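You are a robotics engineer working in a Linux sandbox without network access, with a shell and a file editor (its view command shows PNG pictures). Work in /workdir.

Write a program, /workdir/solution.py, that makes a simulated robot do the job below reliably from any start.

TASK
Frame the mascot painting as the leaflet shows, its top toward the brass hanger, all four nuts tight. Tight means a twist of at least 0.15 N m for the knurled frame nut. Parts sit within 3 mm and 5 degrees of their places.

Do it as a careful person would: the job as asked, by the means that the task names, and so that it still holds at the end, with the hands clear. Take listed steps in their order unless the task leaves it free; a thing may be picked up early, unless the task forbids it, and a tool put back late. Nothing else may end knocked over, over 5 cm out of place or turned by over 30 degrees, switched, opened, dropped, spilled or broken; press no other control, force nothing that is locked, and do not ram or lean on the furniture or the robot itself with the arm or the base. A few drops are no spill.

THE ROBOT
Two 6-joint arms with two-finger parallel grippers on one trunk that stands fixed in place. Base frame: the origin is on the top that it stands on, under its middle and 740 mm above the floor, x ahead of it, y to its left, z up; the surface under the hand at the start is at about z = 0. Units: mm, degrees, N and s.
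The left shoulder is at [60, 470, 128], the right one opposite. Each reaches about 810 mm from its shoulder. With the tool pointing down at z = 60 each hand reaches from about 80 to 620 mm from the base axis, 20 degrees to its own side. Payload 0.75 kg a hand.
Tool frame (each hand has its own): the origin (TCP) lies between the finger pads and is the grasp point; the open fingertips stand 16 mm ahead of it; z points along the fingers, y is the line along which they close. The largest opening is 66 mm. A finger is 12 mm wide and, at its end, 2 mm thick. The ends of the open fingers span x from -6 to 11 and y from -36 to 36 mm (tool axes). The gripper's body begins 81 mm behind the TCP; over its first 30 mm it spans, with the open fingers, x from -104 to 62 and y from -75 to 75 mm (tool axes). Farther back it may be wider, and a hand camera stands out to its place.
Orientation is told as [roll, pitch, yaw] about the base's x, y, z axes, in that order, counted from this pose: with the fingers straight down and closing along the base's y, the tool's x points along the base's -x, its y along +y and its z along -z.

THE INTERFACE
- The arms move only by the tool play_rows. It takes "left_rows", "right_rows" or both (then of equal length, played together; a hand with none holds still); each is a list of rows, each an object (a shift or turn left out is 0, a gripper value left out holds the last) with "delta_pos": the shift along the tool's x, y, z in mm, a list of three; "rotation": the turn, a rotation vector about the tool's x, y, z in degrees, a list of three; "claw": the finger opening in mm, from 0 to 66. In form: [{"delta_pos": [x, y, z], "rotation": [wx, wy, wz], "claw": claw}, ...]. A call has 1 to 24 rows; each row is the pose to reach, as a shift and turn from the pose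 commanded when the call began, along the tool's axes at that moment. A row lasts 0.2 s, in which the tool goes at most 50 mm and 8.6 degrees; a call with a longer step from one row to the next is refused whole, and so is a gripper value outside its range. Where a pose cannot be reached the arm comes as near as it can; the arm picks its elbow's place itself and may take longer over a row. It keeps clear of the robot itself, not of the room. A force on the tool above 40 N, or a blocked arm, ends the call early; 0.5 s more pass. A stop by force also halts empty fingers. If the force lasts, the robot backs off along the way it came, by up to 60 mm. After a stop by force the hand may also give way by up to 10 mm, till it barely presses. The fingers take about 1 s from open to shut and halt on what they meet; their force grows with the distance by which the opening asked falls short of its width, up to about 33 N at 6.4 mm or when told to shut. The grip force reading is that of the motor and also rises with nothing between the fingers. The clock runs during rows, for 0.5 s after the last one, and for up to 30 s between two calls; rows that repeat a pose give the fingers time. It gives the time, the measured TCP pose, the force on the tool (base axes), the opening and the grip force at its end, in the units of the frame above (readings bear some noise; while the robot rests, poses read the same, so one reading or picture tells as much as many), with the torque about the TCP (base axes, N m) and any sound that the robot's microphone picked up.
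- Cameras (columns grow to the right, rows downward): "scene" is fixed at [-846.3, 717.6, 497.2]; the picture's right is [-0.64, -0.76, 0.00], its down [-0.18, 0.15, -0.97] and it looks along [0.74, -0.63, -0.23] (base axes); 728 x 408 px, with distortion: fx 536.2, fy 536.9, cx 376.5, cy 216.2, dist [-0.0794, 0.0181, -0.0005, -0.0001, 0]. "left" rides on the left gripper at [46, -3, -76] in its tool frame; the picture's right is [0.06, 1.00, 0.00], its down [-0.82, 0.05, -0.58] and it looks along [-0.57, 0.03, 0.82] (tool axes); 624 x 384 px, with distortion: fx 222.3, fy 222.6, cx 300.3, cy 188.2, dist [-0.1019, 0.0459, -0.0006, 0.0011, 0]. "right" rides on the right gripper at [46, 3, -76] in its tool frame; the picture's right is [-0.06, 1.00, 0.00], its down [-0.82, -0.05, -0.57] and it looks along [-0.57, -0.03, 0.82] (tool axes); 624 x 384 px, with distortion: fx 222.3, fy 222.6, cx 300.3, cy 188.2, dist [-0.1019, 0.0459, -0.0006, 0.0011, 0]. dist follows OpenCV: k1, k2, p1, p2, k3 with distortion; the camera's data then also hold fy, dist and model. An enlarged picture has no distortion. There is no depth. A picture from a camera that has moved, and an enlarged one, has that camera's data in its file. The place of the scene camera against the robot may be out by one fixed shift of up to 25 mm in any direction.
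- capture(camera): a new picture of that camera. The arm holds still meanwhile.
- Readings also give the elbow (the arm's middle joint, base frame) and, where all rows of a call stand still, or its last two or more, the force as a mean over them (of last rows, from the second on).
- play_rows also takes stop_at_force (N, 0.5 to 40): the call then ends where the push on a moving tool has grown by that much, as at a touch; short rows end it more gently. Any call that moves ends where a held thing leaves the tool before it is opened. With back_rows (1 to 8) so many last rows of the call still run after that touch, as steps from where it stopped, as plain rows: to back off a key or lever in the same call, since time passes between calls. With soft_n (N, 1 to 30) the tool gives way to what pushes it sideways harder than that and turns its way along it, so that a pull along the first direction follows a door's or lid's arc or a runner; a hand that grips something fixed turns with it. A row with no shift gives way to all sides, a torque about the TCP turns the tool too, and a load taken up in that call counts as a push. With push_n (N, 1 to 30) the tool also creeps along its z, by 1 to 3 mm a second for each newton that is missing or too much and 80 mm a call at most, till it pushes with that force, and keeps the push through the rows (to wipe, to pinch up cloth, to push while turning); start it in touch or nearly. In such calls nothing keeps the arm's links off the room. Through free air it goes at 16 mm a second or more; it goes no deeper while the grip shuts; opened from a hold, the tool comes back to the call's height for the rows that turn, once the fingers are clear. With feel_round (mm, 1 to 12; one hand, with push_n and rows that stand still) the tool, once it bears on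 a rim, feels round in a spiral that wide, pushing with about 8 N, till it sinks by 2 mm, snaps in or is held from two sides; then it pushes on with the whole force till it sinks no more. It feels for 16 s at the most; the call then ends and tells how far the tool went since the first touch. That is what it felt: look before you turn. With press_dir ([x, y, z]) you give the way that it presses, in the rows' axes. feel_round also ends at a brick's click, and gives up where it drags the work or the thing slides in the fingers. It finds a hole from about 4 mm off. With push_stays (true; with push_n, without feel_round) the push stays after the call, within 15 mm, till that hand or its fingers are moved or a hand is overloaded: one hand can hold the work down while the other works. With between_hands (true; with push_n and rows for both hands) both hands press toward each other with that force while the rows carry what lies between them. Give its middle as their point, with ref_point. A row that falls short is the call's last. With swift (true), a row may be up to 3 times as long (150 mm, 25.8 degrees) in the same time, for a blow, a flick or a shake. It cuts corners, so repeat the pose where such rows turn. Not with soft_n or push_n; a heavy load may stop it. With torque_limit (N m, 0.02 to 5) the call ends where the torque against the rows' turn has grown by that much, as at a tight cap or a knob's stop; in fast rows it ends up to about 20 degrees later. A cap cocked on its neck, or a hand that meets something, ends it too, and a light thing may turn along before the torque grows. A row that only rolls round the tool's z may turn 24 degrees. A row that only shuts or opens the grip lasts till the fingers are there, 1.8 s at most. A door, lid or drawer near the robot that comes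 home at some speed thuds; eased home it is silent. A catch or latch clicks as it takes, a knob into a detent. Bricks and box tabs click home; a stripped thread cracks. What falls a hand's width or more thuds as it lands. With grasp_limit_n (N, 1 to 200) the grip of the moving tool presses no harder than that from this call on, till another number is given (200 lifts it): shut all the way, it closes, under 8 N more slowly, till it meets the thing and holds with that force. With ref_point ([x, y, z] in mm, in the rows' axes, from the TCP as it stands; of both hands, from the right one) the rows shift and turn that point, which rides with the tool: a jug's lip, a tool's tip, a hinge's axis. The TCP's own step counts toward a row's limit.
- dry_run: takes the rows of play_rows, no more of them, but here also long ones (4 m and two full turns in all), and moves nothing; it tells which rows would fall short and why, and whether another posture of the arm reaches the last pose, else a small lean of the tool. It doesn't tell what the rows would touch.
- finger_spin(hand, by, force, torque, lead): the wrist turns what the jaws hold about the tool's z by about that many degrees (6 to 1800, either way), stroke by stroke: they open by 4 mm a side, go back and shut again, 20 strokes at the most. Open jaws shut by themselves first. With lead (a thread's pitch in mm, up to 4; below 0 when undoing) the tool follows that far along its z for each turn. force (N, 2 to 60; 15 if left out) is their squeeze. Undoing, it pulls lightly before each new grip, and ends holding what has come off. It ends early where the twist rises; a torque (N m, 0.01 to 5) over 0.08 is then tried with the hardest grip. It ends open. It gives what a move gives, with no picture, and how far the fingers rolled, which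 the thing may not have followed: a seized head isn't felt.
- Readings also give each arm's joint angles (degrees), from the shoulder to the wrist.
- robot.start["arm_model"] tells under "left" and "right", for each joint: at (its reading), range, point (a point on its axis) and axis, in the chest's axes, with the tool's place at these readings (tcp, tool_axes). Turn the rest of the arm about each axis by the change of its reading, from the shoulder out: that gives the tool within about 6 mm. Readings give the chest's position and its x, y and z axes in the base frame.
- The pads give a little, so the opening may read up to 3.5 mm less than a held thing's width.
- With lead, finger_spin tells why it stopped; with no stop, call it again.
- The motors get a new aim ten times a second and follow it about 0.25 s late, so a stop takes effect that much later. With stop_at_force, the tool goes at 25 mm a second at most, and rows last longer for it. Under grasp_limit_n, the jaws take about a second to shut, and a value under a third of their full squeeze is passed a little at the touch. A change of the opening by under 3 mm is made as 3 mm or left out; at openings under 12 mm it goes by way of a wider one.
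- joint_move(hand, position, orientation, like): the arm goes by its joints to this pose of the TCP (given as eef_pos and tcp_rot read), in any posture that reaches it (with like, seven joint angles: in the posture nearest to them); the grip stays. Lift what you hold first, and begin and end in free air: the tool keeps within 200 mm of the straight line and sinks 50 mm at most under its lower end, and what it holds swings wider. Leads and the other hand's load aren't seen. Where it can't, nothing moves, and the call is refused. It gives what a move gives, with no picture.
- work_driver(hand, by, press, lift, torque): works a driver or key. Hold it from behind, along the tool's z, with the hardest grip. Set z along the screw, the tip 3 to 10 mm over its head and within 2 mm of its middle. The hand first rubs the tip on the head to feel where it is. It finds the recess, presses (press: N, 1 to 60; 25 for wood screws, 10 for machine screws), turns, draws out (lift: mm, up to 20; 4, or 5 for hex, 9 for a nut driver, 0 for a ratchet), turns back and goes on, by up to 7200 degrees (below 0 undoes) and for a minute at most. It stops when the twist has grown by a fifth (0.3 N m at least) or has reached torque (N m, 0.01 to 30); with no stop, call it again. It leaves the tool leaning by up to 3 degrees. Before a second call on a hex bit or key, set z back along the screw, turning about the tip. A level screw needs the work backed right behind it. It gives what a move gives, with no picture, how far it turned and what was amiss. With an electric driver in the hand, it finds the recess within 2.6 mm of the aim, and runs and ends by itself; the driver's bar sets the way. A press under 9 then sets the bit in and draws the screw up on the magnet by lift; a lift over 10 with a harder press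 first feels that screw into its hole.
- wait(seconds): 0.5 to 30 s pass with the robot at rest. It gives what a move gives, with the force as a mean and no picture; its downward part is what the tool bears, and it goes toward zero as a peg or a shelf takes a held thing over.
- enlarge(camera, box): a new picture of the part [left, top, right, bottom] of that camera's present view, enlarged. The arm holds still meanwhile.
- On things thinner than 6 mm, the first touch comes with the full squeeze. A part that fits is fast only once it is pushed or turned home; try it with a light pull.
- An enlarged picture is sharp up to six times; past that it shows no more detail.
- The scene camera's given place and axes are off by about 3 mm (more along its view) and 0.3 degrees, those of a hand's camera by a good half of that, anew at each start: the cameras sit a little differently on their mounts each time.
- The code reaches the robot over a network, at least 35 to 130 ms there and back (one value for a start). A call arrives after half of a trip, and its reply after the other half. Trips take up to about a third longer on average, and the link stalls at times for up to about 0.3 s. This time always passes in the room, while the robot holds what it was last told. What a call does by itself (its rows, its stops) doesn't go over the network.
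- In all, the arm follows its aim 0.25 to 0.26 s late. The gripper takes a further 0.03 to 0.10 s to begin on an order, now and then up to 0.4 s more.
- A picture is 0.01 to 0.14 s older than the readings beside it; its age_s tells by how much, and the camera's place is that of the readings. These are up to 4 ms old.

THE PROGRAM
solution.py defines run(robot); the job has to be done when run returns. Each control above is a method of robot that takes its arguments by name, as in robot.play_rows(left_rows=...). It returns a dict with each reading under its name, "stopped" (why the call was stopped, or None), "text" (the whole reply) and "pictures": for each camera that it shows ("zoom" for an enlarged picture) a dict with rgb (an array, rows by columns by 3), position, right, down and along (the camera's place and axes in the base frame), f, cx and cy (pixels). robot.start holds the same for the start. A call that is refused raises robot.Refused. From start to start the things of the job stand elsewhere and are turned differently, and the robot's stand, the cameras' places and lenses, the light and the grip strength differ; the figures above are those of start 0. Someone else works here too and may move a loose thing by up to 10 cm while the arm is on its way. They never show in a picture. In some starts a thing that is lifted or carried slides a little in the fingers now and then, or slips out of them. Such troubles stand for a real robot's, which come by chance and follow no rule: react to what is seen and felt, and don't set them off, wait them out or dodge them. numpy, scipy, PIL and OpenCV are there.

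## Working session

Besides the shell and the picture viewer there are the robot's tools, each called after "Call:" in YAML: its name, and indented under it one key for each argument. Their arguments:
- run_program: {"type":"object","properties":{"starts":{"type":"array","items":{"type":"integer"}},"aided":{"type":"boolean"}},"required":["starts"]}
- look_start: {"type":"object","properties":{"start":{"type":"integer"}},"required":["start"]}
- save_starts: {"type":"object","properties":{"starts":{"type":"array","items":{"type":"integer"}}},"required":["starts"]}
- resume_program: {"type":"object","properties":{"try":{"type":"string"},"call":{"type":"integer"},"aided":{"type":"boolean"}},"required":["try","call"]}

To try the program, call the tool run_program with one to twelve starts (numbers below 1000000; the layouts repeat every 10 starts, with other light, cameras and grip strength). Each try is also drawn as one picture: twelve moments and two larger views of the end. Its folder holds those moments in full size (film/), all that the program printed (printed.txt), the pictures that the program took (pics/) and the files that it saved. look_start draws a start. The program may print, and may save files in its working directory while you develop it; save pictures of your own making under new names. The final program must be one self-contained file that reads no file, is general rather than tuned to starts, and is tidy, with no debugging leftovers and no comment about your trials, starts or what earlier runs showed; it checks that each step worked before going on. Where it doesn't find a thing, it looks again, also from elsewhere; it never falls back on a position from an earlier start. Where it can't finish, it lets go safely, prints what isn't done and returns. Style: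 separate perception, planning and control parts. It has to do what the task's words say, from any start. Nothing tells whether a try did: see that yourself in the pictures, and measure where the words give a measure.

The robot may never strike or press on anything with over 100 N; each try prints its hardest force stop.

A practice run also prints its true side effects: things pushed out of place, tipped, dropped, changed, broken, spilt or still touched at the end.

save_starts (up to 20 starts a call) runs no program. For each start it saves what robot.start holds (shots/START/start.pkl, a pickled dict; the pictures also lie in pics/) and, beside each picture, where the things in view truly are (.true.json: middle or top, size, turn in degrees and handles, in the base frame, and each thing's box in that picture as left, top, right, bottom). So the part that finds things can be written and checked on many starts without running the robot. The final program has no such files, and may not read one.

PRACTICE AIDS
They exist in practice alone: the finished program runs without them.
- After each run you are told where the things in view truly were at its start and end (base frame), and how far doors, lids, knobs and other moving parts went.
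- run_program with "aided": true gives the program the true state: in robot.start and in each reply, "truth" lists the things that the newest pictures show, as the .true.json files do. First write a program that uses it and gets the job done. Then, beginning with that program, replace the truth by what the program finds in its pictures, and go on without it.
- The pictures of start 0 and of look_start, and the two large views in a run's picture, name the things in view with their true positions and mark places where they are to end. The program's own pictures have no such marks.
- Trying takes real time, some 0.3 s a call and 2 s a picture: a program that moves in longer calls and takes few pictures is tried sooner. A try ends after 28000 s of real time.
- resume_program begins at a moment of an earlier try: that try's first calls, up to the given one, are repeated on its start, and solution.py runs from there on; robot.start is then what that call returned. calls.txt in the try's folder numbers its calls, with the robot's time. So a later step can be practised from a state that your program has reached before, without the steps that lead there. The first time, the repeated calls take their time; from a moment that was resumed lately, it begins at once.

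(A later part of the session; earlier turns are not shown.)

```bash
cd /workdir && cat src/f_plan.py src/g_control.py
```

```text
# ======================================================================================
# Planning
# ======================================================================================

WRIST_LENGTH = 200.0
FINGERTIPS = np.array([0, 0, 16.0])
# Grips, as the tool's pose in the part's frame.
TOP_GRIP = tool_pose([HALF[0] - 12, 0, 0], -X_AXIS, Y_AXIS)
SIDE_GRIP = tool_pose([0, 12 - HALF[1], 0], Y_AXIS, -X_AXIS)
FRAME_GRIP = down_pose([0, -(HALF[1] + FRAME.window[1]) / 2, 11])
FRAME_OPENING, NUT_OPENING = 46.0, 30.0
FRAME_SHAPE = np.vstack([rectangle(HALF), rectangle_edges(HALF, 14).middle, rectangle_edges(FRAME.window, 14).middle])
# Height of the tool over a stud's top while it turns the nut: the fingertips stay just off the frame.
TURNING_HEIGHT = STACK_TOP + 2.5 + FINGERTIPS[2] - STUD_TOP
# Pose of a sheet while it goes from the left hand to the right one.
MEETING = tool_pose([200, 0, 305], -X_AXIS, [0, 1, 1])


def straight_path(model, joints, goals, shift, angle):
    """Joint readings along straight lines through the goals, in steps of at most `shift` and `angle`;
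    None where the arm can't follow."""
    path, first = [], model.true_pose(joints)
    for last in goals:
        way, swing = last[:3, 3] - first[:3, 3], turn_of(last[:3, :3] @ first[:3, :3].T)
        count = int(np.ceil(max(np.linalg.norm(way) / shift, np.linalg.norm(swing) / angle, 1e-3)))
        for part in np.arange(1, count + 1) / count:
            reached = model.joints_for(pose(first[:3, 3] + part * way, turn(part * swing) @ first[:3, :3]), joints)
            if reached is None or np.abs(reached - joints).max() > 45:
                return None
            joints = reached
            path.append(joints)
        first = last
    return path


def joint_path(model, first, last, shift, angle):
    """Joint readings on a straight line between two postures, in steps that the tool can make in a row."""
    fine = [model.read_pose(joints) for joints in np.linspace(first, last, 13)]
    steps = np.array([step_between(a, b) for a, b in zip(fine, fine[1:])])
    count = 12 * max(np.linalg.norm(steps[:, :3], axis=1).max() / shift, np.linalg.norm(steps[:, 3:], axis=1).max() / angle)
    return list(np.linspace(first, last, int(count) + 2)[1:])


def posture_for(model, goal):
    """Joint readings for a tool that points more or less down, or None."""
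    reach = carry(goal, [0, 0, -WRIST_LENGTH]) - model.points[1]
    swing = np.degrees(np.arctan2(reach[1], reach[0]) - np.arctan2(-model.axes[1][0], model.axes[1][1]))
    seed = np.array([(model.rest[0] + swing * model.axes[0][2] + 180) % 360 - 180, 10, 100, 0, 70, 0])
    tool, _, axes = model.chain(seed)
    seed[5] = np.degrees(np.arctan2(np.cross(tool[:3, 0], goal[:3, 0]) @ axes[5], tool[:3, 0] @ goal[:3, 0]))
    found = model.solve(goal, seed)
    return None if found is None else model.joints_for(goal, (found + 180) % 360 - 180)


def hand_pieces(opening):
    """Points all over each convex piece of the hand, in the tool's frame: fingers, rail, camera, housing and wrist."""
    finger = []
    for z in (16, 8, 0, -10, -20, -32, -45, -55, -70):
        wide = np.interp(z, [-70, -55, -45, 16], [20, 28, 28, 6])
        thick = np.interp(z, [-45, -24, 16], [27, 21, 2])
        finger.append(lattice([-wide, 0, wide], opening / 2 + np.array([0, thick]), z))
    return [np.vstack(finger), np.vstack(finger) * [1, -1, 1],
            lattice([-22, 0, 22], np.linspace(-75, 75, 9), [-76, -101]), lattice([45, 62], [-12, 12], [-74, -90]),
            lattice([-104, -85, -65, -45], [-25, 0, 25], [-95, -118, -140]),
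            lattice([-32, 0, 32], [-32, 0, 32], [-130, -160, -190, -225])]


class Room:
    """Obstacles: upright boxes and rods. The robot's own mast and the feet of its arms are always there."""

    def __init__(self):
        self.boxes = []
        self.rods = [([0, 0, 0], [0, 0, 35], 47), ([0, 0, 35], [0, 0, 90], 35), ([0, 0, 100], [-75, 0, 600], 22)]
        for y in (-470, 470):
            self.rods.append(([60, y, 0], [60, y, 110], 62))
            for yaw in (0, 45, 90, 135):
                self.add_box(flat_pose([60, y, 0], yaw), (102, 43), 0, 14)

    def add_box(self, frame, half, low, high):
        self.boxes.append((inverse(flat_pose(np.r_[frame[:2, 3], (low + high) / 2], yaw_of(frame))), np.r_[half, (high - low) / 2]))

    def add_panel(self, panel, top):
        self.add_box(panel, RISER_HALF, 0, PANEL_TOP)
        self.add_box(panel, HALF, PANEL_TOP - PANEL.thickness, top)
        self.add_box(panel @ pose([HALF[0] + 14, 0, 0]), (14, 14), PANEL_TOP - PANEL.thickness, PANEL_TOP)
        for hole in HOLES:
            self.add_box(panel @ pose(hole), (NUT_RADIUS, NUT_RADIUS), top, STUD_TOP)

    def add_nuts(self, places):
        for place in places:
            self.rods.append((place - UP, place + UP, NUT_RADIUS + 1))

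    def gaps(self, points):
        """How far each point is from the nearest obstacle; below 0 inside one."""
        gaps = []
        for frame, half in self.boxes:
            beyond = np.abs(carry(frame, points)) - half
            gaps.append(np.linalg.norm(np.maximum(beyond, 0), axis=-1) + np.minimum(beyond.max(-1), 0))
        for first, last, radius in self.rods:
            way, offset = np.subtract(last, first), points - np.asarray(first)
            gaps.append(np.linalg.norm(offset - np.clip(offset @ way / (way @ way), 0, 1)[..., None] * way, axis=-1) - radius)
        return np.min(gaps, axis=0)

    def clearance(self, tools, opening):
        hand = np.vstack(hand_pieces(opening))
        return self.gaps(np.vstack([carry(tool, hand) for tool in tools])).min()


def backed(tool, distance):
    """The tool drawn back along its own axis."""
    return tool @ pose([0, 0, -distance])


def over_studs(panel, part, gap, tilt):
    """Pose of a layer whose holes on the left are `gap` above the studs' tops, its right side raised by `tilt`."""
    far = HOLES[:, 1].max()
    return panel @ pose([0, far, STUD_TOP - PANEL_MIDDLE + gap], turn([-tilt, 0, 0])) @ pose([0, -far, part.thickness / 2])


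def beside_studs(panel, part):
    """Pose of a layer that waits above the panel, with the two studs on the left in sight."""
    return over_studs(panel, part, 14, 2) @ pose([0, -45, 0])


def stud_misses(panel, part, layer):
    """Where the lower mouth of each hole of a layer is, counted from the top of its stud."""
    return carry(inverse(panel) @ layer, HOLES - part.thickness / 2 * UP) - STUD_TOPS


def rail_lane(panel):
    """The patch of table that the hand's rail comes down on when it lays a sheet, as an obstacle."""
    return panel @ pose([0, SIDE_GRIP[1, 3] - 88, 0]), (28, 19), 0, 20


def in_lane(panel, points):
    lane, half = rail_lane(panel)[:2]
    return (np.abs(carry(inverse(lane), points))[..., :2] < half).all(-1).any()


def frame_gap(model, room, frame):
    """The room that the hand has when it takes the lying frame by its right bar; 0 if it can't."""
    tool = frame @ FRAME_GRIP
    if any(posture_for(model, backed(tool, height)) is None for height in (0, 130)):
        return 0.0
    return room.clearance([tool, backed(tool, 30), backed(tool, 60)], FRAME_OPENING)


def nut_grip(yaw, tilt, depth=6.0):
    """The tool, counted from the middle of a standing nut, with its pads on the knurl and its
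    fingertips just off the ground, `depth` beyond the nut's axis."""
    height = 1.5 + 6 * (np.cos(np.radians(tilt)) + abs(np.sin(np.radians(tilt)))) - NUT_HEIGHT / 2
    return backed(down_pose(height * UP, yaw, tilt), FINGERTIPS[2] - depth)


def nut_approach(grip):
    """The way down to a grip on a nut."""
    back = backed(grip, 70)
    return [shifted(back, (150 - back[2, 3]) * UP), shifted(back, 30 * UP), back, backed(grip, 30), backed(grip, 12), grip]


def nut_grips(model, room, nut):
    """Yields grips with which the hand can get at a nut, the upright and roomy ones first."""
    body = np.vstack(hand_pieces(NUT_OPENING)[2:])
    for depth, asides, least in ((6, [0], 4), (4, [-2.5, 2.5], -2)):
        options = []
        for tilt, yaw, aside in product((0, 20, -20, 35, -35, -46, -56), range(-180, 180, 10), asides):
            way = nut_approach(shifted(nut_grip(yaw, tilt, depth), nut) @ pose(aside * Y_AXIS))
            gap = room.clearance(way, NUT_OPENING)
            if gap > least and carry(way[-1], body)[:, 2].min() > 5:
                options.append((min(gap, 9) - (4 + abs(tilt) / 25 if tilt else 0) - abs(yaw) / 180, way))
        for _, way in sorted(options, key=lambda option: -option[0]):
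            joints = posture_for(model, way[0])
            if joints is not None and abs(joints[5]) < 165 and straight_path(model, joints, way[2:], 40, 10):
                yield shifted(way[-1], -nut)


def free_places(views, room, shape, near, margin):
    """Places at which the points of `shape` lie on bare table and clear of all obstacles, the nearest first."""
    offsets = lattice(np.arange(-200, 201, 8), np.arange(-200, 201, 8), 0)
    places = near + offsets[np.argsort(np.linalg.norm(offsets, axis=1))]
    points = places[:, None] + shape
    bare = np.zeros(points.shape[:2], bool)
    for view in views:
        ground = np.maximum(view.mask("table"), view.mask("red"))
        ground = cv2.morphologyEx(ground, cv2.MORPH_CLOSE, np.ones((9, 9), np.uint8)) * view.clear
        bare |= read_pixels(ground, view.project(points * [1, 1, 0])) > 0.5
    return places[(bare.mean(1) > 0.93) & (room.gaps(points).min(1) > margin)]


def roll_range(model, joints):
    """The widest stretch over which the last joint can turn with the hand clear of the robot's mast."""
    room, runs = Room(), [[]]
    for roll in range(-170, 171, 10):
        if room.clearance([model.true_pose(model.rolled(joints, roll))], NUT_OPENING) > 2:
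            runs[-1].append(roll)
        else:
            runs.append([])
    run = max(runs, key=len)[1:-1]
    if len(run) < 4:
        raise Failure("there is no room to turn a nut")
    return run[0], run[-1]


# ======================================================================================
# Control: one arm
# ======================================================================================

ROW_SHIFT, ROW_TURN, CALL_ROWS = 38.0, 6.5, 24
WIDE_OPEN = 66.0
# How far each joint lags before friction lets it go; the signs keep a shake of all joints small at the tool.
STICK = np.array([0.4, 0.8, -0.65, 0.45, 0.35, 0.5])
DRAG = np.array([0.3, 0.65, 0.55, 0.15, 0.2, 0.33])
SAG = np.array([0.16, 0.2, 0.8, 0.3])


class Arm:
    """Moves one arm. Poses are true ones, as far as its model knows."""

    def __init__(self, robot, side):
        self.robot, self.side = robot, side
        self.model = ArmModel(robot.start, side)
        self.partner = None
        self.hue = TABLE_HUE
        self.lead = np.zeros(6)
        self.read(robot.start)
        self.goal_joints = self.joints
        self.command = self.command_for(self.joints)

    @property
    def tool(self):
        return self.model.true_pose(self.joints)

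    @property
    def goal(self):
        return self.model.true_pose(self.goal_joints)

    def read(self, reply):
        rotation = Rotation.from_euler("xyz", reply[self.side + "_tcp_rot"], degrees=True).as_matrix() @ TOOL_DOWN
        self.joints = self.model.refine(pose(reply[self.side + "_eef_pos"], rotation),
                                        np.array(reply[self.side + "_joint angles"])[JOINTS])
        self.opening = reply[self.side + "_grip_width"]
        self.force = np.array(reply[self.side + "_contact_force"])
        self.torque = np.array(reply[self.side + "_ft_torque"])

    def call(self, control, **arguments):
        reply = getattr(self.robot, control)(**arguments)
        self.read(reply)
        self.partner.read(reply)
        return reply

    def command_for(self, joints):
        """The pose to ask for so that the soft joints come to rest at these readings."""
        return self.model.read_pose(joints + self.lead - np.r_[0, SAG * self.model.weight_torques(joints), 0])

    def take_over(self):
        """Goes on from where a stop has left the arm."""
        self.goal_joints, self.command = self.joints, self.command_for(self.joints)
        angles = Rotation.from_matrix(self.command[:3, :3] @ TOOL_DOWN).as_euler("xyz", degrees=True)
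        with suppress(self.robot.Refused):
            self.call("joint_move", hand=self.side, position=self.command[:3, 3].tolist(), orientation=angles.tolist(),
                      like=np.insert(self.joints, 2, 0.0).tolist())

    def rows_for(self, path, claw=None):
        steps = [step_between(self.command, self.command_for(joints)).tolist() for joints in path]
        fingers = {} if claw is None else {"claw": float(claw)}
        return {self.side + "_rows": [dict(delta_pos=six[:3], rotation=six[3:], **fingers) for six in steps]}

    def play(self, path, claw=None, **options):
        """Plays joint readings, one a row. Tells why it didn't get through, or None."""
        for first in range(0, len(path), CALL_ROWS):
            part = path[first:first + CALL_ROWS]
            reply = self.call("play_rows", **self.rows_for(part, claw), **options)
            self.goal_joints, self.command = part[-1], self.command_for(part[-1])
            if reply["stopped"] or "out of reach" in reply["text"]:
                trace("STOP", reply["stopped"], [line for line in reply["text"].split("\n") if "out of reach" in line])
                self.take_over()
                if "left the tool" in (reply["stopped"] or ""):
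                    raise Dropped(f"the {self.side} hand lost what it held")
                return reply["stopped"] or "out of reach"
        return None

    def can_reach(self, goals):
        """Whether the robot would let the arm go through poses that point more or less down."""
        path = [posture_for(self.model, goal) for goal in goals]
        return all(joints is not None for joints in path) and "fall short" not in self.robot.dry_run(**self.rows_for(path))["text"]

    def follow(self, path, **options):
        """Plays a path with each joint asked ahead by its drag, and leaves the joints slack at the end."""
        last, lean, pushed = self.goal_joints, np.zeros(6), []
        for joints in path:
            lean = np.clip(lean + (joints - last) / 0.2, -1, 1)
            pushed.append(joints + lean * DRAG)
            last = joints
        return self.play(pushed + [pushed[-1], last], **options)

    def move(self, *goals, pace=ROW_SHIFT, **options):
        """Goes through poses along straight lines, by at most `pace` mm a row."""
        path = straight_path(self.model, self.goal_joints, goals, pace, min(ROW_TURN, pace / 3))
        if path is None:
            raise Failure(f"the {self.side} arm can't reach {np.round(goals[-1][:3, 3])}")
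        return self.follow(path, **options)

    def travel(self, goal, **options):
        """Goes by the joints, through free air, to a pose that points more or less down."""
        joints = posture_for(self.model, goal)
        if joints is None:
            raise Failure(f"the {self.side} arm can't reach {np.round(goal[:3, 3])}")
        return self.follow(joint_path(self.model, self.goal_joints, joints, ROW_SHIFT, ROW_TURN), **options)

    def settle(self, within=1.5, tries=3, point=(0, 0, 0), shake=2.0):
        """Shakes the joints free of friction and learns their lag, till a point of the tool is at its goal."""
        goal = self.goal_joints
        for attempt in range(tries):
            self.play([goal + STICK * size * (-1) ** k for k, size in enumerate(np.linspace(shake, 0.6, 8))] + [goal])
            self.lead = self.lead + (goal - self.joints) * (0.5 if attempt else 0.8)
            if np.linalg.norm(carry(self.tool, point) - carry(self.goal, point)) < within:
                break

    def centre(self, points, within, tries=12):
        """Nudges the joints toward their goal till points of the tool stand that near to theirs, seen from above."""
        goal = self.goal_joints
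        for attempt in range(tries):
            miss = carry(self.tool, points) - carry(self.goal, points)
            if np.linalg.norm(miss * [1, 1, 0.3], axis=-1).max() < within * (1 + attempt / tries):
                return True
            error = goal - self.joints
            self.lead = np.clip(self.lead + 0.4 * error, -1.5, 1.5)
            push = 0.7 * DRAG * np.clip(error / 0.25, -1, 1)
            self.play([goal + push, goal + push, goal])
        return False

    def raised(self, joints, point, height):
        """The joints with a point of the tool raised by the shoulder alone."""
        return joints + np.eye(6)[1] * height / self.model.slope(joints, point)[2, 1]

    def poise(self, contact, points, gap, within):
        """Goes to where lower() by `gap` will bring the tool to the contact pose."""
        joints = self.model.joints_for(contact, self.goal_joints)
        if joints is None:
            raise Failure(f"the {self.side} arm can't reach {np.round(contact[:3, 3])}")
        self.move(self.model.true_pose(self.raised(joints, np.mean(points, 0), gap)), pace=10)
        return self.centre(points, within)

    def lower(self, point, drop, pace=1.5):
        """Lowers a point of the tool by the shoulder alone, so that friction keeps the other joints where
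        they are. What stops it early is pressed with about a newton for each millimetre that is missing."""
        first = self.goal_joints
        return self.follow(list(np.linspace(first, self.raised(first, point, -drop), 2 + int(abs(drop) / pace))[1:]))

    def stir(self, radius):
        """Goes twice round a small level circle, and back to its middle."""
        ring = circle(radius, 8)
        self.move(*(shifted(self.goal, offset) for offset in np.vstack([ring, 0.6 * ring, np.zeros(3)])))

    def roll(self, angle, pace=23.0, **options):
        """Turns the last joint alone, to the given angle."""
        first, last = self.goal_joints, self.model.rolled(self.goal_joints, angle)
        return self.play(list(np.linspace(first, last, 2 + int(abs(last[5] - first[5]) / pace))[1:]), **options)

    def grip(self, claw, **options):
        self.call("play_rows", **{self.side + "_rows": [{"claw": float(claw)}]}, **options)
        return self.opening

    def view_of(self, picture):
        joints = self.model.refine(camera_pose(picture) @ inverse(self.model.read_mount), self.joints)
        view = View(picture, self.model.true_pose(joints) @ self.model.mount(), self.hue, self.model.mount(), self.opening)
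        view.joints = joints
        for piece in hand_pieces(self.partner.opening):
            if view.depth(carry(self.partner.tool, piece)).min() > 20:
                view.hide(carry(self.partner.tool, piece))
        return view

    def look(self):
        return self.view_of(self.robot.capture(camera=self.side)["pictures"][self.side])

    def zoom(self, points):
        """An enlarged picture that takes in the given points."""
        lens = self.model.lens
        local = carry(inverse(self.tool @ self.model.mount()), points)
        pixels = cv2.projectPoints(local, np.zeros(3), np.zeros(3), lens["matrix"], lens["dist"])[0][:, 0]
        size = np.minimum(np.max(np.ptp(pixels, axis=0) / lens["size"]), 1) * lens["size"]
        corner = np.clip((pixels.min(0) + pixels.max(0) - size) / 2, 0, lens["size"] - size)
        box = np.round(np.r_[corner, corner + size]).astype(int).tolist()
        return self.view_of(self.robot.enlarge(camera=self.side, box=box)["pictures"]["zoom"])
```

```bash
cd /workdir && sed -n 1,330p src/i_job.py
```

```text
# ======================================================================================
# Control: the job
# ======================================================================================

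TIGHT, PROOF_TORQUE = 0.15, 0.2


class Job:
    def __init__(self, robot):
        self.robot = robot
        self.left, self.right = Arm(robot, "left"), Arm(robot, "right")
        self.left.partner, self.right.partner = self.right, self.left
        self.panel = None
        self.sightings = []
        self.stand = None
        self.slots = dict(zip((PAINTING, PANE, MOUNT), SLOTS))
        self.laid, self.tight = [], []
        self.resting = None

    def park(self, arm):
        arm.travel(down_pose([130, 270 if arm is self.left else -270, 330]), claw=WIDE_OPEN)

    def over_panel(self, frame):
        """A pose given from the point of the table under the panel's middle."""
        return shifted(self.panel, -self.panel[2, 3] * UP) @ frame

    def find_panel(self):
        for arm in (self.left, self.right):
            arm.take_over()
            self.park(arm)
            arm.hue = table_hue(arm.look())
        score, self.panel = search_flat([self.right.look()], "panel", PANEL_MIDDLE, HALF)
        self.right.move(down_pose(np.r_[self.panel[:2, 3] + [-30, -20], 240]))
        score, self.panel = search_flat([self.right.look()], "panel", PANEL_MIDDLE, HALF)

    def sight_panel(self, arm, tool):
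        arm.move(self.over_panel(tool))
        arm.play([arm.goal_joints])
        view = arm.look()
        fit = sight_bare_panel(view, self.panel)
        self.sightings.append((arm.model, view.joints, inverse(view.camera) @ fit.frame, fit.information))
        self.panel, sizes = calibrate(self.sightings, self.panel)
        trace("sight", arm.side, round(fit.quality, 2), sizes.round(1), self.panel[:2, 3], yaw_of(self.panel))

    def calibrate_arms(self):
        for tool in (down_pose([-30, -20, 230]), down_pose([0, -60, 180], 90), down_pose([40, -30, 220], 170),
                     down_pose([0, -190, 250], 90, -25), tool_pose([-20, -130, 190], [0, 1, -0.6], -X_AXIS),
                     tool_pose([-30, -130, 140], [0, 1, -0.15], -X_AXIS)):
            self.sight_panel(self.right, tool)
        self.right.move(self.over_panel(tool_pose([30, -130, 230], [0, 1, -0.6], -X_AXIS)))
        self.park(self.right)
        for tool in (down_pose([-30, 30, 240]), down_pose([0, 50, 230], -90), down_pose([40, 30, 230], -170),
                     down_pose([50, 130, 290], -115, -20)):
            self.sight_panel(self.left, tool)
        self.park(self.left)

    # ---- what is where ----------------------------------------------------------------

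    @property
    def stack_level(self):
        return PANEL_TOP + sum(part.thickness for part in self.laid)

    @property
    def uppermost(self):
        return [part for part in [PANEL] + self.laid if part.colour][-1]

    def room(self, nuts=()):
        room = Room()
        room.add_panel(self.panel, self.stack_level)
        room.add_nuts(nuts)
        return room

    def locate_panel(self, arm):
        """Finds the panel anew from high above, as it is loose and may have been moved."""
        side = 1 if arm is self.left else -1
        for offset in ([0, 110 * side, 220], [-40, 160 * side, 260], [70, 130 * side, 240]):
            arm.travel(tool_pose(carry(self.panel, 20 * UP) + offset, np.negative(offset), -X_AXIS))
            view = arm.look()
            score, rough = find_stack(view, self.panel, self.uppermost)
            if score < 0.3:
                trace("LOST", view.number, score)
                continue
            view = arm.zoom(carry(rough, box(HALF + 15, 0, 40)))
            fit = fit_stack(view, rough, self.uppermost, 4, 2)
            trace("locate", view.number, score, fit.quality, step_between(self.panel, rough), step_between(rough, fit.frame), fit.frame[:2, 3] + [14, 0], [t[:2] for t in truth(self, "back")])
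            if fit.quality > 0.5:
                middle = carry(fit.frame, (self.stack_level - PANEL_MIDDLE) * UP)
                self.panel = flat_pose(view.on_level(view.project(middle), self.stack_level) * [1, 1, 0] + PANEL_MIDDLE * UP, yaw_of(fit.frame))
                return
        raise Failure("the back panel is out of sight")

    def survey(self):
        """Views of the table on the right, where the frame and the nuts lie."""
        views = []
        for x in (270, 10, 130):
            self.right.travel(down_pose([x, -260, 330]), claw=WIDE_OPEN)
            views.append(self.right.look())
            hide_panel(views[-1], self.panel, self.stack_level)
        return views

    # ---- the sheets -------------------------------------------------------------------

    def find_stand(self):
        opaque = [slot for part, slot in self.slots.items() if part.colour]
        yaws = np.arange(-88, 90, 8) if self.stand is None else yaw_of(self.stand) + np.arange(-40, 41, 8)
        self.park(self.left)
        view = self.left.look()
        hide_panel(view, self.panel, self.stack_level)
        score, self.stand = search_stand([view], opaque, (170, 260), 190, yaws)
        trace("stand", round(score, 2), self.stand[:2, 3], yaw_of(self.stand))

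    def sight_sheet(self, part):
        """The pose of a sheet in the stand as the left camera sees it now, or None."""
        view = self.left.look()
        stand = fit_stand(view, self.stand, self.slots)
        trace("stand fit", view.number, round(stand.quality, 2), step_between(self.stand, stand.frame))
        if stand.quality < 0.4:
            return None
        self.stand = stand.frame
        sheet = self.stand @ in_slot(self.slots[part] + 2)
        if part.colour:
            fit = fit_standing_sheet(view, part, sheet)
            trace("sheet fit", round(fit.quality, 2), step_between(sheet, fit.frame))
            return fit.frame if fit.quality > 0.5 else None
        return sheet

    def take_sheet(self, part):
        """The left hand draws a sheet out of the stand by its top edge."""
        arm = self.left
        for _ in range(5):
            self.find_stand()
            arm.travel(self.stand @ down_pose([-50, self.slots[part] * 0.8, 250]))
            sheet = self.sight_sheet(part)
            if sheet is None:
                continue
            arm.move(backed(sheet @ TOP_GRIP, 42))
            arm.settle(2.5, 2)
            again = self.sight_sheet(part)
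            if again is None or np.linalg.norm(step_between(sheet, again) * [0, 0.5, 1, 2, 0, 0]) > 6:
                continue
            grip = sheet @ pose([0, 0, step_between(sheet, again)[2]]) @ TOP_GRIP
            arm.move(grip, pace=8, claw=30)
            show(arm, "at sheet")
            if arm.grip(0) < part.thickness / 3:
                arm.grip(30)
                arm.move(backed(grip, 70))
                continue
            arm.move(backed(grip, 30), pace=4)
            arm.move(backed(grip, 225), pace=25)
            show(arm, "lifted")
            return
        raise Failure(f"the {part.name} could not be taken from the stand")

    def hand_over(self, part):
        """The right hand takes the sheet by a short edge, so that it can lay it level."""
        left, right = self.left, self.right
        giving, taking = MEETING @ TOP_GRIP, MEETING @ SIDE_GRIP
        left.move(giving, pace=25)
        left.settle(3, 2)
        right.travel(backed(taking, 65), claw=40)
        right.settle(3, 2)
        right.look()
        right.move(taking, pace=12)
        right.grip(0)
        show(right, "taken")
        left.grip(30)
        left.move(backed(giving, 75), pace=20)
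        del self.slots[part]

    def lay_sheet(self, part):
        left, right = self.left, self.right
        self.clear_lane()
        self.take_sheet(part)
        self.hand_over(part)
        left.move(self.over_panel(down_pose([10, 250, 340], -90)), claw=WIDE_OPEN)
        waiting = beside_studs(self.panel, part) @ SIDE_GRIP
        right.move(shifted(waiting, [0, 20, 110]), shifted(waiting, 15 * UP), pace=30)
        left.move(self.over_panel(down_pose([0, 60, 230], -90)))
        checkpoint(self, part.name)
        self.thread_on(part, inverse(SIDE_GRIP))
        right.grip(13)
        tips = carry(right.goal, FINGERTIPS)
        tilted = swung(right.goal, tips, [-6, 0, 0])
        right.move(tilted, shifted(swung(tilted, tips, [0, 0, 12]), [0, -42, 5]), pace=6)
        right.move(self.over_panel(tool_pose([0, -150, 170], [0, 1, -0.2], -X_AXIS)),
                   self.over_panel(tool_pose([30, -190, 230], [0, 1, -0.9], -X_AXIS)))
        self.park(right)
        self.check_seat(part)

    # ---- onto the studs ---------------------------------------------------------------

    def sight_layer(self, part, guess, reach=8, swing=4):
        view = self.left.zoom(carry(guess, rectangle(HALF + reach)))
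        fit = fit_layer(view, part, guess, reach, swing)
        trace("layer", view.number, round(fit.quality, 2), step_between(guess, fit.frame), stud_misses(self.panel, part, fit.frame)[[0, 2]].round(1).tolist())
        return fit

    def sight_studs(self, layer):
        """Finds the panel anew, by the part of it that a layer above leaves in sight."""
        cover = carry(layer, box(HALF + 3, -6, 6))
        view = self.left.zoom(carry(self.panel, box(HALF + 15, 0, 40)))
        view.hide(cover)
        stack = fit_stack(view, self.panel, self.uppermost)
        close = self.left.zoom(carry(stack.frame, HOLES[2:] * [1.3, 1, 1] + [0, 0, 30]))
        close.hide(cover)
        studs = fit_studs([close], stack.frame, self.stack_level)
        trace("stack", view.number, round(stack.quality, 2), step_between(self.panel, stack.frame), "studs", round(studs.quality, 2), step_between(stack.frame, studs.frame))
        self.panel = studs.frame

    def thread_on(self, part, held):
        """The right hand lowers a layer over the studs while the left camera watches.
        `held` is about where the layer is in the tool's frame."""
        arm = self.right
        for attempt in range(6):
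            if attempt % 2 == 0:
                if attempt:
                    arm.move(beside_studs(self.panel, part) @ inverse(held), pace=10)
                layer = self.sight_layer(part, arm.tool @ held, 25, 16).frame
                held = inverse(arm.tool) @ layer
                self.sight_studs(layer)
            for gap, within in ((12, 2.0), (5, 0.6)):
                arm.poise(over_studs(self.panel, part, 0, 1) @ inverse(held), carry(held, HOLES), gap, within)
                fit = self.sight_layer(part, arm.tool @ held)
                held = inverse(arm.tool) @ fit.frame
            arm.lower(carry(held, HOLES[:2].mean(0)), gap + 6)
            for radius in (2.0, 3.0, 0):
                misses = stud_misses(self.panel, part, self.sight_layer(part, arm.tool @ held).frame)
                show(arm, "low")
                if misses[2:, 2].mean() < -4 and np.linalg.norm(misses[:, :2], axis=1).max() < 3.5:
                    return held
                if radius:
                    arm.stir(radius)
            arm.lower(held[:3, 3], -25)
        raise Failure(f"the {part.name} would not go over the studs")

    def check_seat(self, part):
        seat = self.panel @ pose((seat_height(part) + part.thickness / 2 - PANEL_MIDDLE) * UP)
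        self.sight_layer(part, seat)
        self.laid.append(part)

    # ---- the frame --------------------------------------------------------------------

    def take_frame(self, frame):
        """The right hand shuts on the right bar of the lying frame. False if the frame isn't there."""
        arm = self.right
        arm.travel(backed(frame @ FRAME_GRIP, 130), claw=FRAME_OPENING)
        for height in (40, 0):
            view = arm.look()
            hide_panel(view, self.panel, self.stack_level)
            fit = fit_frame([view], frame)
            trace("frame", view.number, round(fit.quality, 2), step_between(frame, fit.frame))
            if fit.quality < 0.5:
                break
            frame = levelled(fit.frame, fit.frame[2, 3])
            arm.move(backed(frame @ FRAME_GRIP, height), pace=8 + height / 2)
            if height:
                arm.centre(np.zeros(3), 1.5)
        else:
            show(arm, "at frame")
            if abs(arm.grip(0) - (HALF[1] - FRAME.window[1])) < 4.5:
                return True
            arm.grip(FRAME_OPENING)
        arm.move(backed(frame @ FRAME_GRIP, 130))
        return False

    def shift_frame(self, views, frame, nuts):
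        """Sets the frame down nearby, out of the rail's lane and where it is easy to take."""
        arm, room, blocked = self.right, self.room(nuts), self.room(nuts)
        blocked.add_box(*rail_lane(self.panel))
        gripped = max((frame, frame @ flat_pose([0, 0, 0], 180)), key=lambda way: min(frame_gap(arm.model, room, way), 8))
        for place in free_places(views, blocked, FRAME_SHAPE @ frame[:3, :3].T, frame[:3, 3], 7)[:150]:
            way = place - frame[:3, 3]
            if min(frame_gap(arm.model, room, shifted(side, way)) for side in (frame, gripped)) > 8:
                break
        else:
            raise Failure("there is no free place for the frame")
        trace("shift frame", frame[:3, 3], yaw_of(gripped), way)
        if self.take_frame(gripped):
            grip = arm.goal
            arm.move(shifted(grip, 28 * UP), shifted(grip, way + 28 * UP), shifted(grip, way + UP), pace=10)
            arm.grip(FRAME_OPENING)
            arm.move(backed(arm.goal, 130))

    def clear_lane(self):
        """Makes room for the hand beside the panel."""
        for _ in range(6):
            views = self.survey()
            frame, nuts = find_frame(views), find_nuts(views)[:4]
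            if frame is not None and in_lane(self.panel, carry(frame, FRAME_SHAPE)):
                self.shift_frame(views, frame, nuts)
            else:
                return

    def lay_frame(self):
        left, right = self.left, self.right
        for _ in range(6):
            views = self.survey()
            frame, nuts = find_frame(views), find_nuts(views)[:4]
            if frame is None:
                continue
            if frame_gap(right.model, self.room(nuts), frame) < 3:
                self.shift_frame(views, frame, nuts)
            elif self.take_frame(frame):
                break
        else:
            raise Failure("the frame could not be picked up")
        waiting = shifted(beside_studs(self.panel, FRAME), 20 * UP)
        left.travel(self.over_panel(down_pose([0, 85, 230], -90)))
        right.move(shifted(right.goal, 20 * UP), pace=6)
        right.move(levelled(frame, waiting[2, 3]) @ FRAME_GRIP, waiting @ FRAME_GRIP, pace=18)
        checkpoint(self, "frame")
        held = self.thread_on(FRAME, inverse(FRAME_GRIP))
        right.move(over_studs(self.panel, FRAME, seat_height(FRAME) + 3 - STUD_TOP, 0) @ inverse(held), pace=2)
        show(right, "frame down")
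        right.grip(FRAME_OPENING)
        right.move(shifted(right.goal, 60 * UP), pace=15)
        self.park(right)
        self.check_seat(FRAME)

    # ---- the nuts ---------------------------------------------------------------------

    def sight_nut(self, arm, guess, reach):
        """The middle of an upright nut as this arm's camera sees it, or None."""
        view = arm.zoom(around(guess, reach + 20))
        fit = fit_nut(view, pose(guess), reach, [4, 4, 1.5, 0.3, 0.3, 0.01])
        trace("nut", view.number, round(fit.quality, 2), fit.in_sight, fit.frame[:3, 3] - guess)
        return fit.frame[:3, 3] if fit.quality > 0.6 and fit.in_sight > 18 else None

    def nut_in_hand(self, arm):
        """The pose in the tool's frame of a nut that sits squarely between the pads, or None."""
```

```bash
cd /workdir && sed -n 331,520p src/i_job.py; cat dev/harness.py build.py ed.py last.sh summ.sh dev/xa.py dev/x9.py
```

```text
        guess = arm.tool @ inverse(nut_grip(0, 0))
        view = arm.zoom(around(guess[:3, 3], 25))
        fit = fit_nut(view, guess, 0, [3, 3, 3, 1, 1, 0.01])
        held = arm.model.mount() @ inverse(view.camera) @ fit.frame
        trace("in hand", view.number, round(fit.quality, 2), held[:3, 3], held[:3, 2])
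        return held if fit.quality > 0.7 else None

    def pick_nut(self, arm, nut, grip):
        """Takes a standing nut and lifts it. False if it isn't there or wasn't caught."""
        way = nut_approach(shifted(grip, nut))
        arm.travel(way[0], claw=NUT_OPENING)
        for stop, reach in ((2, 15), (3, 5)):
            arm.move(way[stop], pace=20)
            arm.centre(FINGERTIPS, reach / 4)
            nut = self.sight_nut(arm, nut, reach)
            if nut is None:
                break
            way = nut_approach(shifted(grip, nut))
        else:
            arm.move(way[-1], pace=6)
            arm.centre(FINGERTIPS, 1.0, 3)
            show(arm, "at nut")
            arm.grip(0)
            if not self.holds_nut(arm):
                arm.grip(NUT_OPENING)
        arm.move(way[2], way[0], pace=20)
        return self.holds_nut(arm)

    def holds_nut(self, arm):
        return NUT_WIDTHS[0] < arm.opening < NUT_WIDTHS[1]

    def rest_nut(self, arm, grip):
        """Sets a nut down on the pane, and gives its place."""
        place = carry(self.panel, [-15, -10, seat_height(FRAME) + NUT_HEIGHT / 2 - PANEL_MIDDLE])
        lean = grip[:3, 2] if grip[2, 2] > -0.99 else -grip[:3, 0]
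        tool = shifted(flat_pose([0, 0, 0], self.yaw_for(arm) - np.degrees(np.arctan2(lean[1], lean[0]))) @ grip, place)
        arm.travel(shifted(tool, 90 * UP))
        arm.move(shifted(tool, 15 * UP), pace=20)
        arm.move(shifted(tool, -1.0 * UP), pace=3)
        arm.grip(NUT_OPENING + 4)
        arm.move(shifted(tool, 110 * UP), pace=20)
        return place

    def fetch_nut(self):
        """The right hand picks a nut off the table. Gives its grip, or None."""
        arm = self.right
        nuts = find_nuts(self.survey())
        for guess in nuts:
            arm.travel(down_pose([np.clip(guess[0] - 30, 10, 270), -260, 330]))
            nut = self.sight_nut(arm, guess, 10)
            if nut is None:
                continue
            others = [other for other in nuts[:4 - len(self.tight)] if other is not guess]
            for grip in islice(nut_grips(arm.model, self.room(others), nut), 25):
                if arm.can_reach(nut_approach(shifted(grip, nut))):
                    return grip if self.pick_nut(arm, nut, grip) else None
        return None

    def get_nut(self, arm):
        """Gets a nut squarely into an arm's fingers; by way of the pane where the right hand can't keep it."""
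        if self.resting is None:
            grip = self.fetch_nut()
            if grip is None:
                return False
            if arm is self.right and angle_between(grip[:3, 2], -UP) < 5:
                return True
            self.resting = self.rest_nut(self.right, grip)
        self.park(arm.partner)
        place, self.resting = self.resting, None
        return any(self.pick_nut(arm, place, nut_grip(yaw if arm is self.right else -yaw, 0)) for yaw in (90, 45, 135))

    def seat_nut(self, arm, top, first, last):
        """Sets the nut that an arm holds on a stud. Gives the stud's top as that arm knows it, or None."""
        self.locate_panel(arm)
        stud = carry(self.panel, top)
        joints = posture_for(arm.model, down_pose(stud + 40 * UP, self.yaw_for(arm)))
        upright = pose(rotation=arm.model.true_pose(arm.model.rolled(joints, first))[:3, :3])
        arm.travel(shifted(upright, stud + 90 * UP))
        for _ in range(3):
            arm.move(shifted(upright, stud) @ pose([-15, 0, -40]), pace=15)
            view = arm.zoom(around(stud, 28))
            view.hide(carry(arm.tool, box((13, 13), 2, 20)))
            corner = fit_corner(view, pose(stud, self.panel[:3, :3]), top)
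            fit, held = fit_stud(view, corner.frame, top), self.nut_in_hand(arm)
            trace("stud", view.number, round(corner.quality, 2), round(fit.quality, 2), fit.frame[:3, 3] - stud)
            if held is None or not is_bare(view, fit):
                return None
            stud = view.on_level(view.project(fit.frame[:3, 3]), STUD_TOP)
            if self.feel_for_stud(arm, shifted(upright, stud), carry(held, -NUT_HEIGHT / 2 * UP)):
                axis = carry(arm.goal, held[:3, 3])
                arm.move(*(swung(arm.goal, axis, -angle * UP) for angle in range(6, min(last - first, 200), 6)))
                return stud
        return None

    def feel_for_stud(self, arm, stud, mouth):
        """Touches the stud's top with the nut's rim, then dabs about till the nut sinks deeper than that."""
        rim = None
        for offset in np.vstack([4.5 * Y_AXIS, np.zeros((2, 3)), circle(1.5, 6)[[0, 2, 4, 1, 3, 5]]]):
            arm.poise(stud @ pose(offset - mouth), mouth[None], 3.5, 1.0 if rim is None else 0.6)
            arm.lower(mouth, 7.5 if rim is None else 9.5)
            height = carry(arm.tool, mouth)[2]
            trace("dab", offset, carry(inverse(stud) @ arm.tool, mouth), arm.force)
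            if rim is None:
                rim = height
                stud = shifted(stud, np.clip(rim - stud[2, 3], -2, 2) * UP)
            elif height < rim - 1.4:
                return True
            rim = max(rim, height)
            arm.lower(mouth, -11, pace=3)
        return False

    def screw_down(self, arm, stud, first, last):
        """Turns a nut down, stroke by stroke, till it stands on the frame and has twice borne the torque."""
        borne, gap, axis = 0, 6.0, stud
        for _ in range(30):
            end = arm.model.clockwise * arm.joints[5]
            arm.grip(NUT_OPENING)
            nut = self.sight_nut(arm, axis + UP * (gap + STACK_TOP + NUT_HEIGHT / 2 - STUD_TOP), 0)
            if nut is None:
                return False
            gap = nut[2] - NUT_HEIGHT / 2 - stud[2] + STUD_TOP - STACK_TOP
            trace("stroke", borne, round(gap, 2), arm.joints[5].round(), arm.tool[:3, 3] - stud, [t[0] for t in truth(self, "nut") if np.linalg.norm(t[0] - nut) < 20])
            if borne >= 2 and gap < 1.5:
                return True
            # Going back by whole sixths of a turn, the pads meet the knurl as they left it.
            start = end - 60 * ((end - first + 10) // 60)
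            arm.roll(start)
            axis = np.r_[(axis[:2] + nut[:2]) / 2, stud[2]]
            arm.move(down_pose(axis + TURNING_HEIGHT * UP, yaw_of(arm.goal) + 180), pace=4)
            arm.centre(np.zeros(3), 1.2, 4)
            arm.grip(0)
            pace = 3 if borne else 10 if gap < 2 else 23
            stopped = arm.roll(min(last, start + 24 * pace) if borne else last, pace, torque_limit=PROOF_TORQUE if borne else TIGHT)
            borne = borne + 1 if "torque" in (stopped or "") else 0
        return False

    def yaw_for(self, arm):
        return 90 if arm is self.right else -90

    def fasten(self, top):
        """Puts a nut on a stud and tightens it, with the arm that reaches it best."""
        joints = posture_for(self.right.model, down_pose(carry(self.panel, top) + 90 * UP, 90))
        arm = self.left if joints is None or joints[2] < 25 else self.right
        rolls = roll_range(arm.model, posture_for(arm.model, down_pose(carry(self.panel, top) + TURNING_HEIGHT * UP, self.yaw_for(arm))))
        for _ in range(6):
            with suppress(Dropped):
                if not self.get_nut(arm):
                    continue
                checkpoint(self, "nut%d" % len(self.tight))
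                stud = self.seat_nut(arm, top, *rolls)
                if stud is None:
                    arm.move(shifted(arm.goal, 60 * UP))
                    self.resting = self.rest_nut(arm, nut_grip(0, 0))
                    continue
                if self.screw_down(arm, stud, *rolls):
                    self.tight.append(top)
            arm.grip(NUT_OPENING)
            arm.move(shifted(arm.goal, max(180 - arm.goal[2, 3], 0) * UP), pace=20)
            self.park(arm)
            if any(top is done for done in self.tight):
                return
        raise Failure("a nut could not be screwed on")

    def do(self):
        self.find_panel()
        self.calibrate_arms()
        checkpoint(self, "cal")
        for part in SHEETS:
            self.lay_sheet(part)
        checkpoint(self, "sheets")
        self.lay_frame()
        checkpoint(self, "framed")
        # Crosswise, beginning where the mast leaves the least room.
        nearest = np.linalg.norm(carry(self.panel, STUD_TOPS), axis=1).argmin()
        for corner in (0, 2, 1, 3):
            self.fasten(STUD_TOPS[(nearest + corner) % 4])



import pickle, base64, zlib, traceback, os, time
np.set_printoptions(suppress=True,linewidth=220,precision=2)
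OUT=open('out.txt','w')
def print(*a,**k): OUT.write(' '.join(str(x) for x in a)+'\n'); OUT.flush()
class Recorder:
    def __init__(s,robot,count=0):
        s._r=robot; s.start=robot.start; s.Refused=robot.Refused; s.log=[]; s.count=count; s.truth={}; s.time=robot.start.get('time_s',0); s.last=robot.start
    def __getstate__(s): return {}
    def __setstate__(s,d): pass
    def __getattr__(s,name):
        if name.startswith('_'): raise AttributeError(name)
        def f(**kw):
            try: r=getattr(s._r,name)(**kw)
            except s.Refused as e:
                s.count+=REFUSED_COUNTS; s.log.append((name,kw,str(e))); print('REFUSED',name,str(e)[:200]); raise
            s.count+=1
            k=dict(r); k['pictures']={c:{a:b for a,b in p.items() if a!='rgb'} for c,p in r.get('pictures',{}).items()}
            s.log.append((name,kw,k)); s.time=r.get('time_s',s.time); s.last=r
            if r.get('truth'): s.truth=r['truth']
            return r
        return f
REFUSED_COUNTS=1
VIEWS=[]
_view_of=Arm.view_of
def view_of(self,picture):
    v=_view_of(self,picture); VIEWS.append(dict(side=self.side,camera=v.camera.copy(),joints=v.joints,hue=v.hue,mount=self.model.mount(),opening=self.opening,call=self.robot.count,meta={a:b for a,b in picture.items() if a!='rgb'})); v.number=len(VIEWS)-1; return v
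Arm.view_of=view_of
def checkpoint(job,name):
    pickle.dump((job.robot.count,state_of(job)),open('ck_%s.pkl'%name,'wb')); print('CHECKPOINT',name,'call',job.robot.count,'t',job.robot.time,'views',len(VIEWS))
def state_of(job):
    import io
    class P(pickle.Pickler):
        def persistent_id(s,o):
            if isinstance(o,Recorder): return 'robot'
            if isinstance(o,Plate): return 'plate:'+o.name
            if isinstance(o,type) and globals().get(o.__name__) is o and o.__module__==Arm.__module__: return 'class:'+o.__name__
    b=io.BytesIO(); P(b).dump(job); return b.getvalue()
def load_state(data,robot):
    import io
    class U(pickle.Unpickler):
        def persistent_load(s,i):
            if i=='robot': return robot
            if i.startswith('plate:'): return [p for p in (PANEL,)+LAYERS if p.name==i[6:]][0]
            return globals()[i[6:]]
    return U(io.BytesIO(data)).load()
def trace(*a): print(*[np.round(x,2) if isinstance(x,float) else x for x in a])
def show(A,tag=''):
    print(tag,A.side[0],'t%.0f'%A.robot.time,'p',A.tool[:3,3].round(1),'dp',(A.tool-A.goal)[:3,3].round(1),'dq',A.joints-A.goal_joints,'F',A.force,'M',A.torque,'w',A.opening)
def truth(job,name):
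    return [(t['centre'],t['yaw'],t['tilt'],t['foot_top_z']) for t in job.robot.truth if name in t['name']]
def run(robot):
    rec=Recorder(robot)
    try:
        if STATE:
            rec.count,data=pickle.loads(zlib.decompress(base64.b64decode(STATE))); job=load_state(data,rec); [job.__dict__.setdefault(k,v) for k,v in dict(tight=[],resting=None).items()]
        else: job=Job(rec)
        for a in (job.left,job.right): a.model.clockwise=np.sign(a.model.axes[5] @ a.model.tool[:3, 2])
        experiment(job)
    except Exception: print(traceback.format_exc())
    finally:
        pickle.dump((rec.start,rec.log,VIEWS),open('log.pkl','wb')); print('END t',rec.time,'calls',rec.count,'views',len(VIEWS),'cpu %.0f'%time.process_time())
import sys,glob,base64,zlib,pickle
src=''.join(open(f).read() for f in sorted(glob.glob('/workdir/src/[a-z]_*.py'))).rstrip()+'\n'
if len(sys.argv)>1:
    st=''
    if len(sys.argv)>2:
        d=open(sys.argv[2],'rb').read(); st=base64.b64encode(zlib.compress(d)).decode(); print('resume at call',pickle.loads(d)[0])
    src+='\nSTATE=%r\n'%st+open('/workdir/dev/harness.py').read()+open('/workdir/dev/%s.py'%sys.argv[1]).read()
compile(src,'solution.py','exec'); open('/workdir/solution.py','w').write(src); print(src.count('\n'),'lines')
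def sub(f,a,b,n=1):
    f='/workdir/src/'+f+'.py' if '.' not in f else f
    s=open(f).read(); assert s.count(a)>=1,('missing',f,a[:60]); assert n==0 or s.count(a)==n,('many',f,a[:60],s.count(a)); open(f,'w').write(s.replace(a,b))
def between(f,a,b,new):
    f='/workdir/src/'+f+'.py' if '.' not in f else f
    s=open(f).read(); i=s.index(a); j=len(s) if b is None else s.index(b,i); open(f,'w').write(s[:i]+new+s[j:])
def add(f,new):
    f='/workdir/src/'+f+'.py'; s=open(f).read().rstrip('\n')+'\n'; open(f,'w').write(s+new.rstrip('\n')+'\n\n\n')
D=${1:+$(ls -d runs/$1* | tail -1)}; D=${D:-$(ls -d runs/* | tail -1)}; echo $D; grep -v '^\s*$' $D/out.txt | cut -c1-${W:-200} | sed 's/  */ /g' | tail -n ${N:-100}
for d in $(ls -d runs/$1*); do echo "$d: $(grep -a 'CHECKPOINT' $d/out.txt | tail -1 | cut -d' ' -f2) $(grep -a 'Failure\|Error\|Dropped\|Refused\|DONE\|^END' $d/out.txt | grep -av '^ ' | cut -c1-110 | tr '\n' ' ')"; done
def experiment(job):
    job.do(); print("DONE")
def experiment(job):
    job.park(job.left)
    for i in (2,1,3,0):
        job.fasten(STUD_TOPS[i]); print([t for t in truth(job,'nut') if t[0][2]>50],truth(job,'back'))
        checkpoint(job,'tight%d'%i)
```

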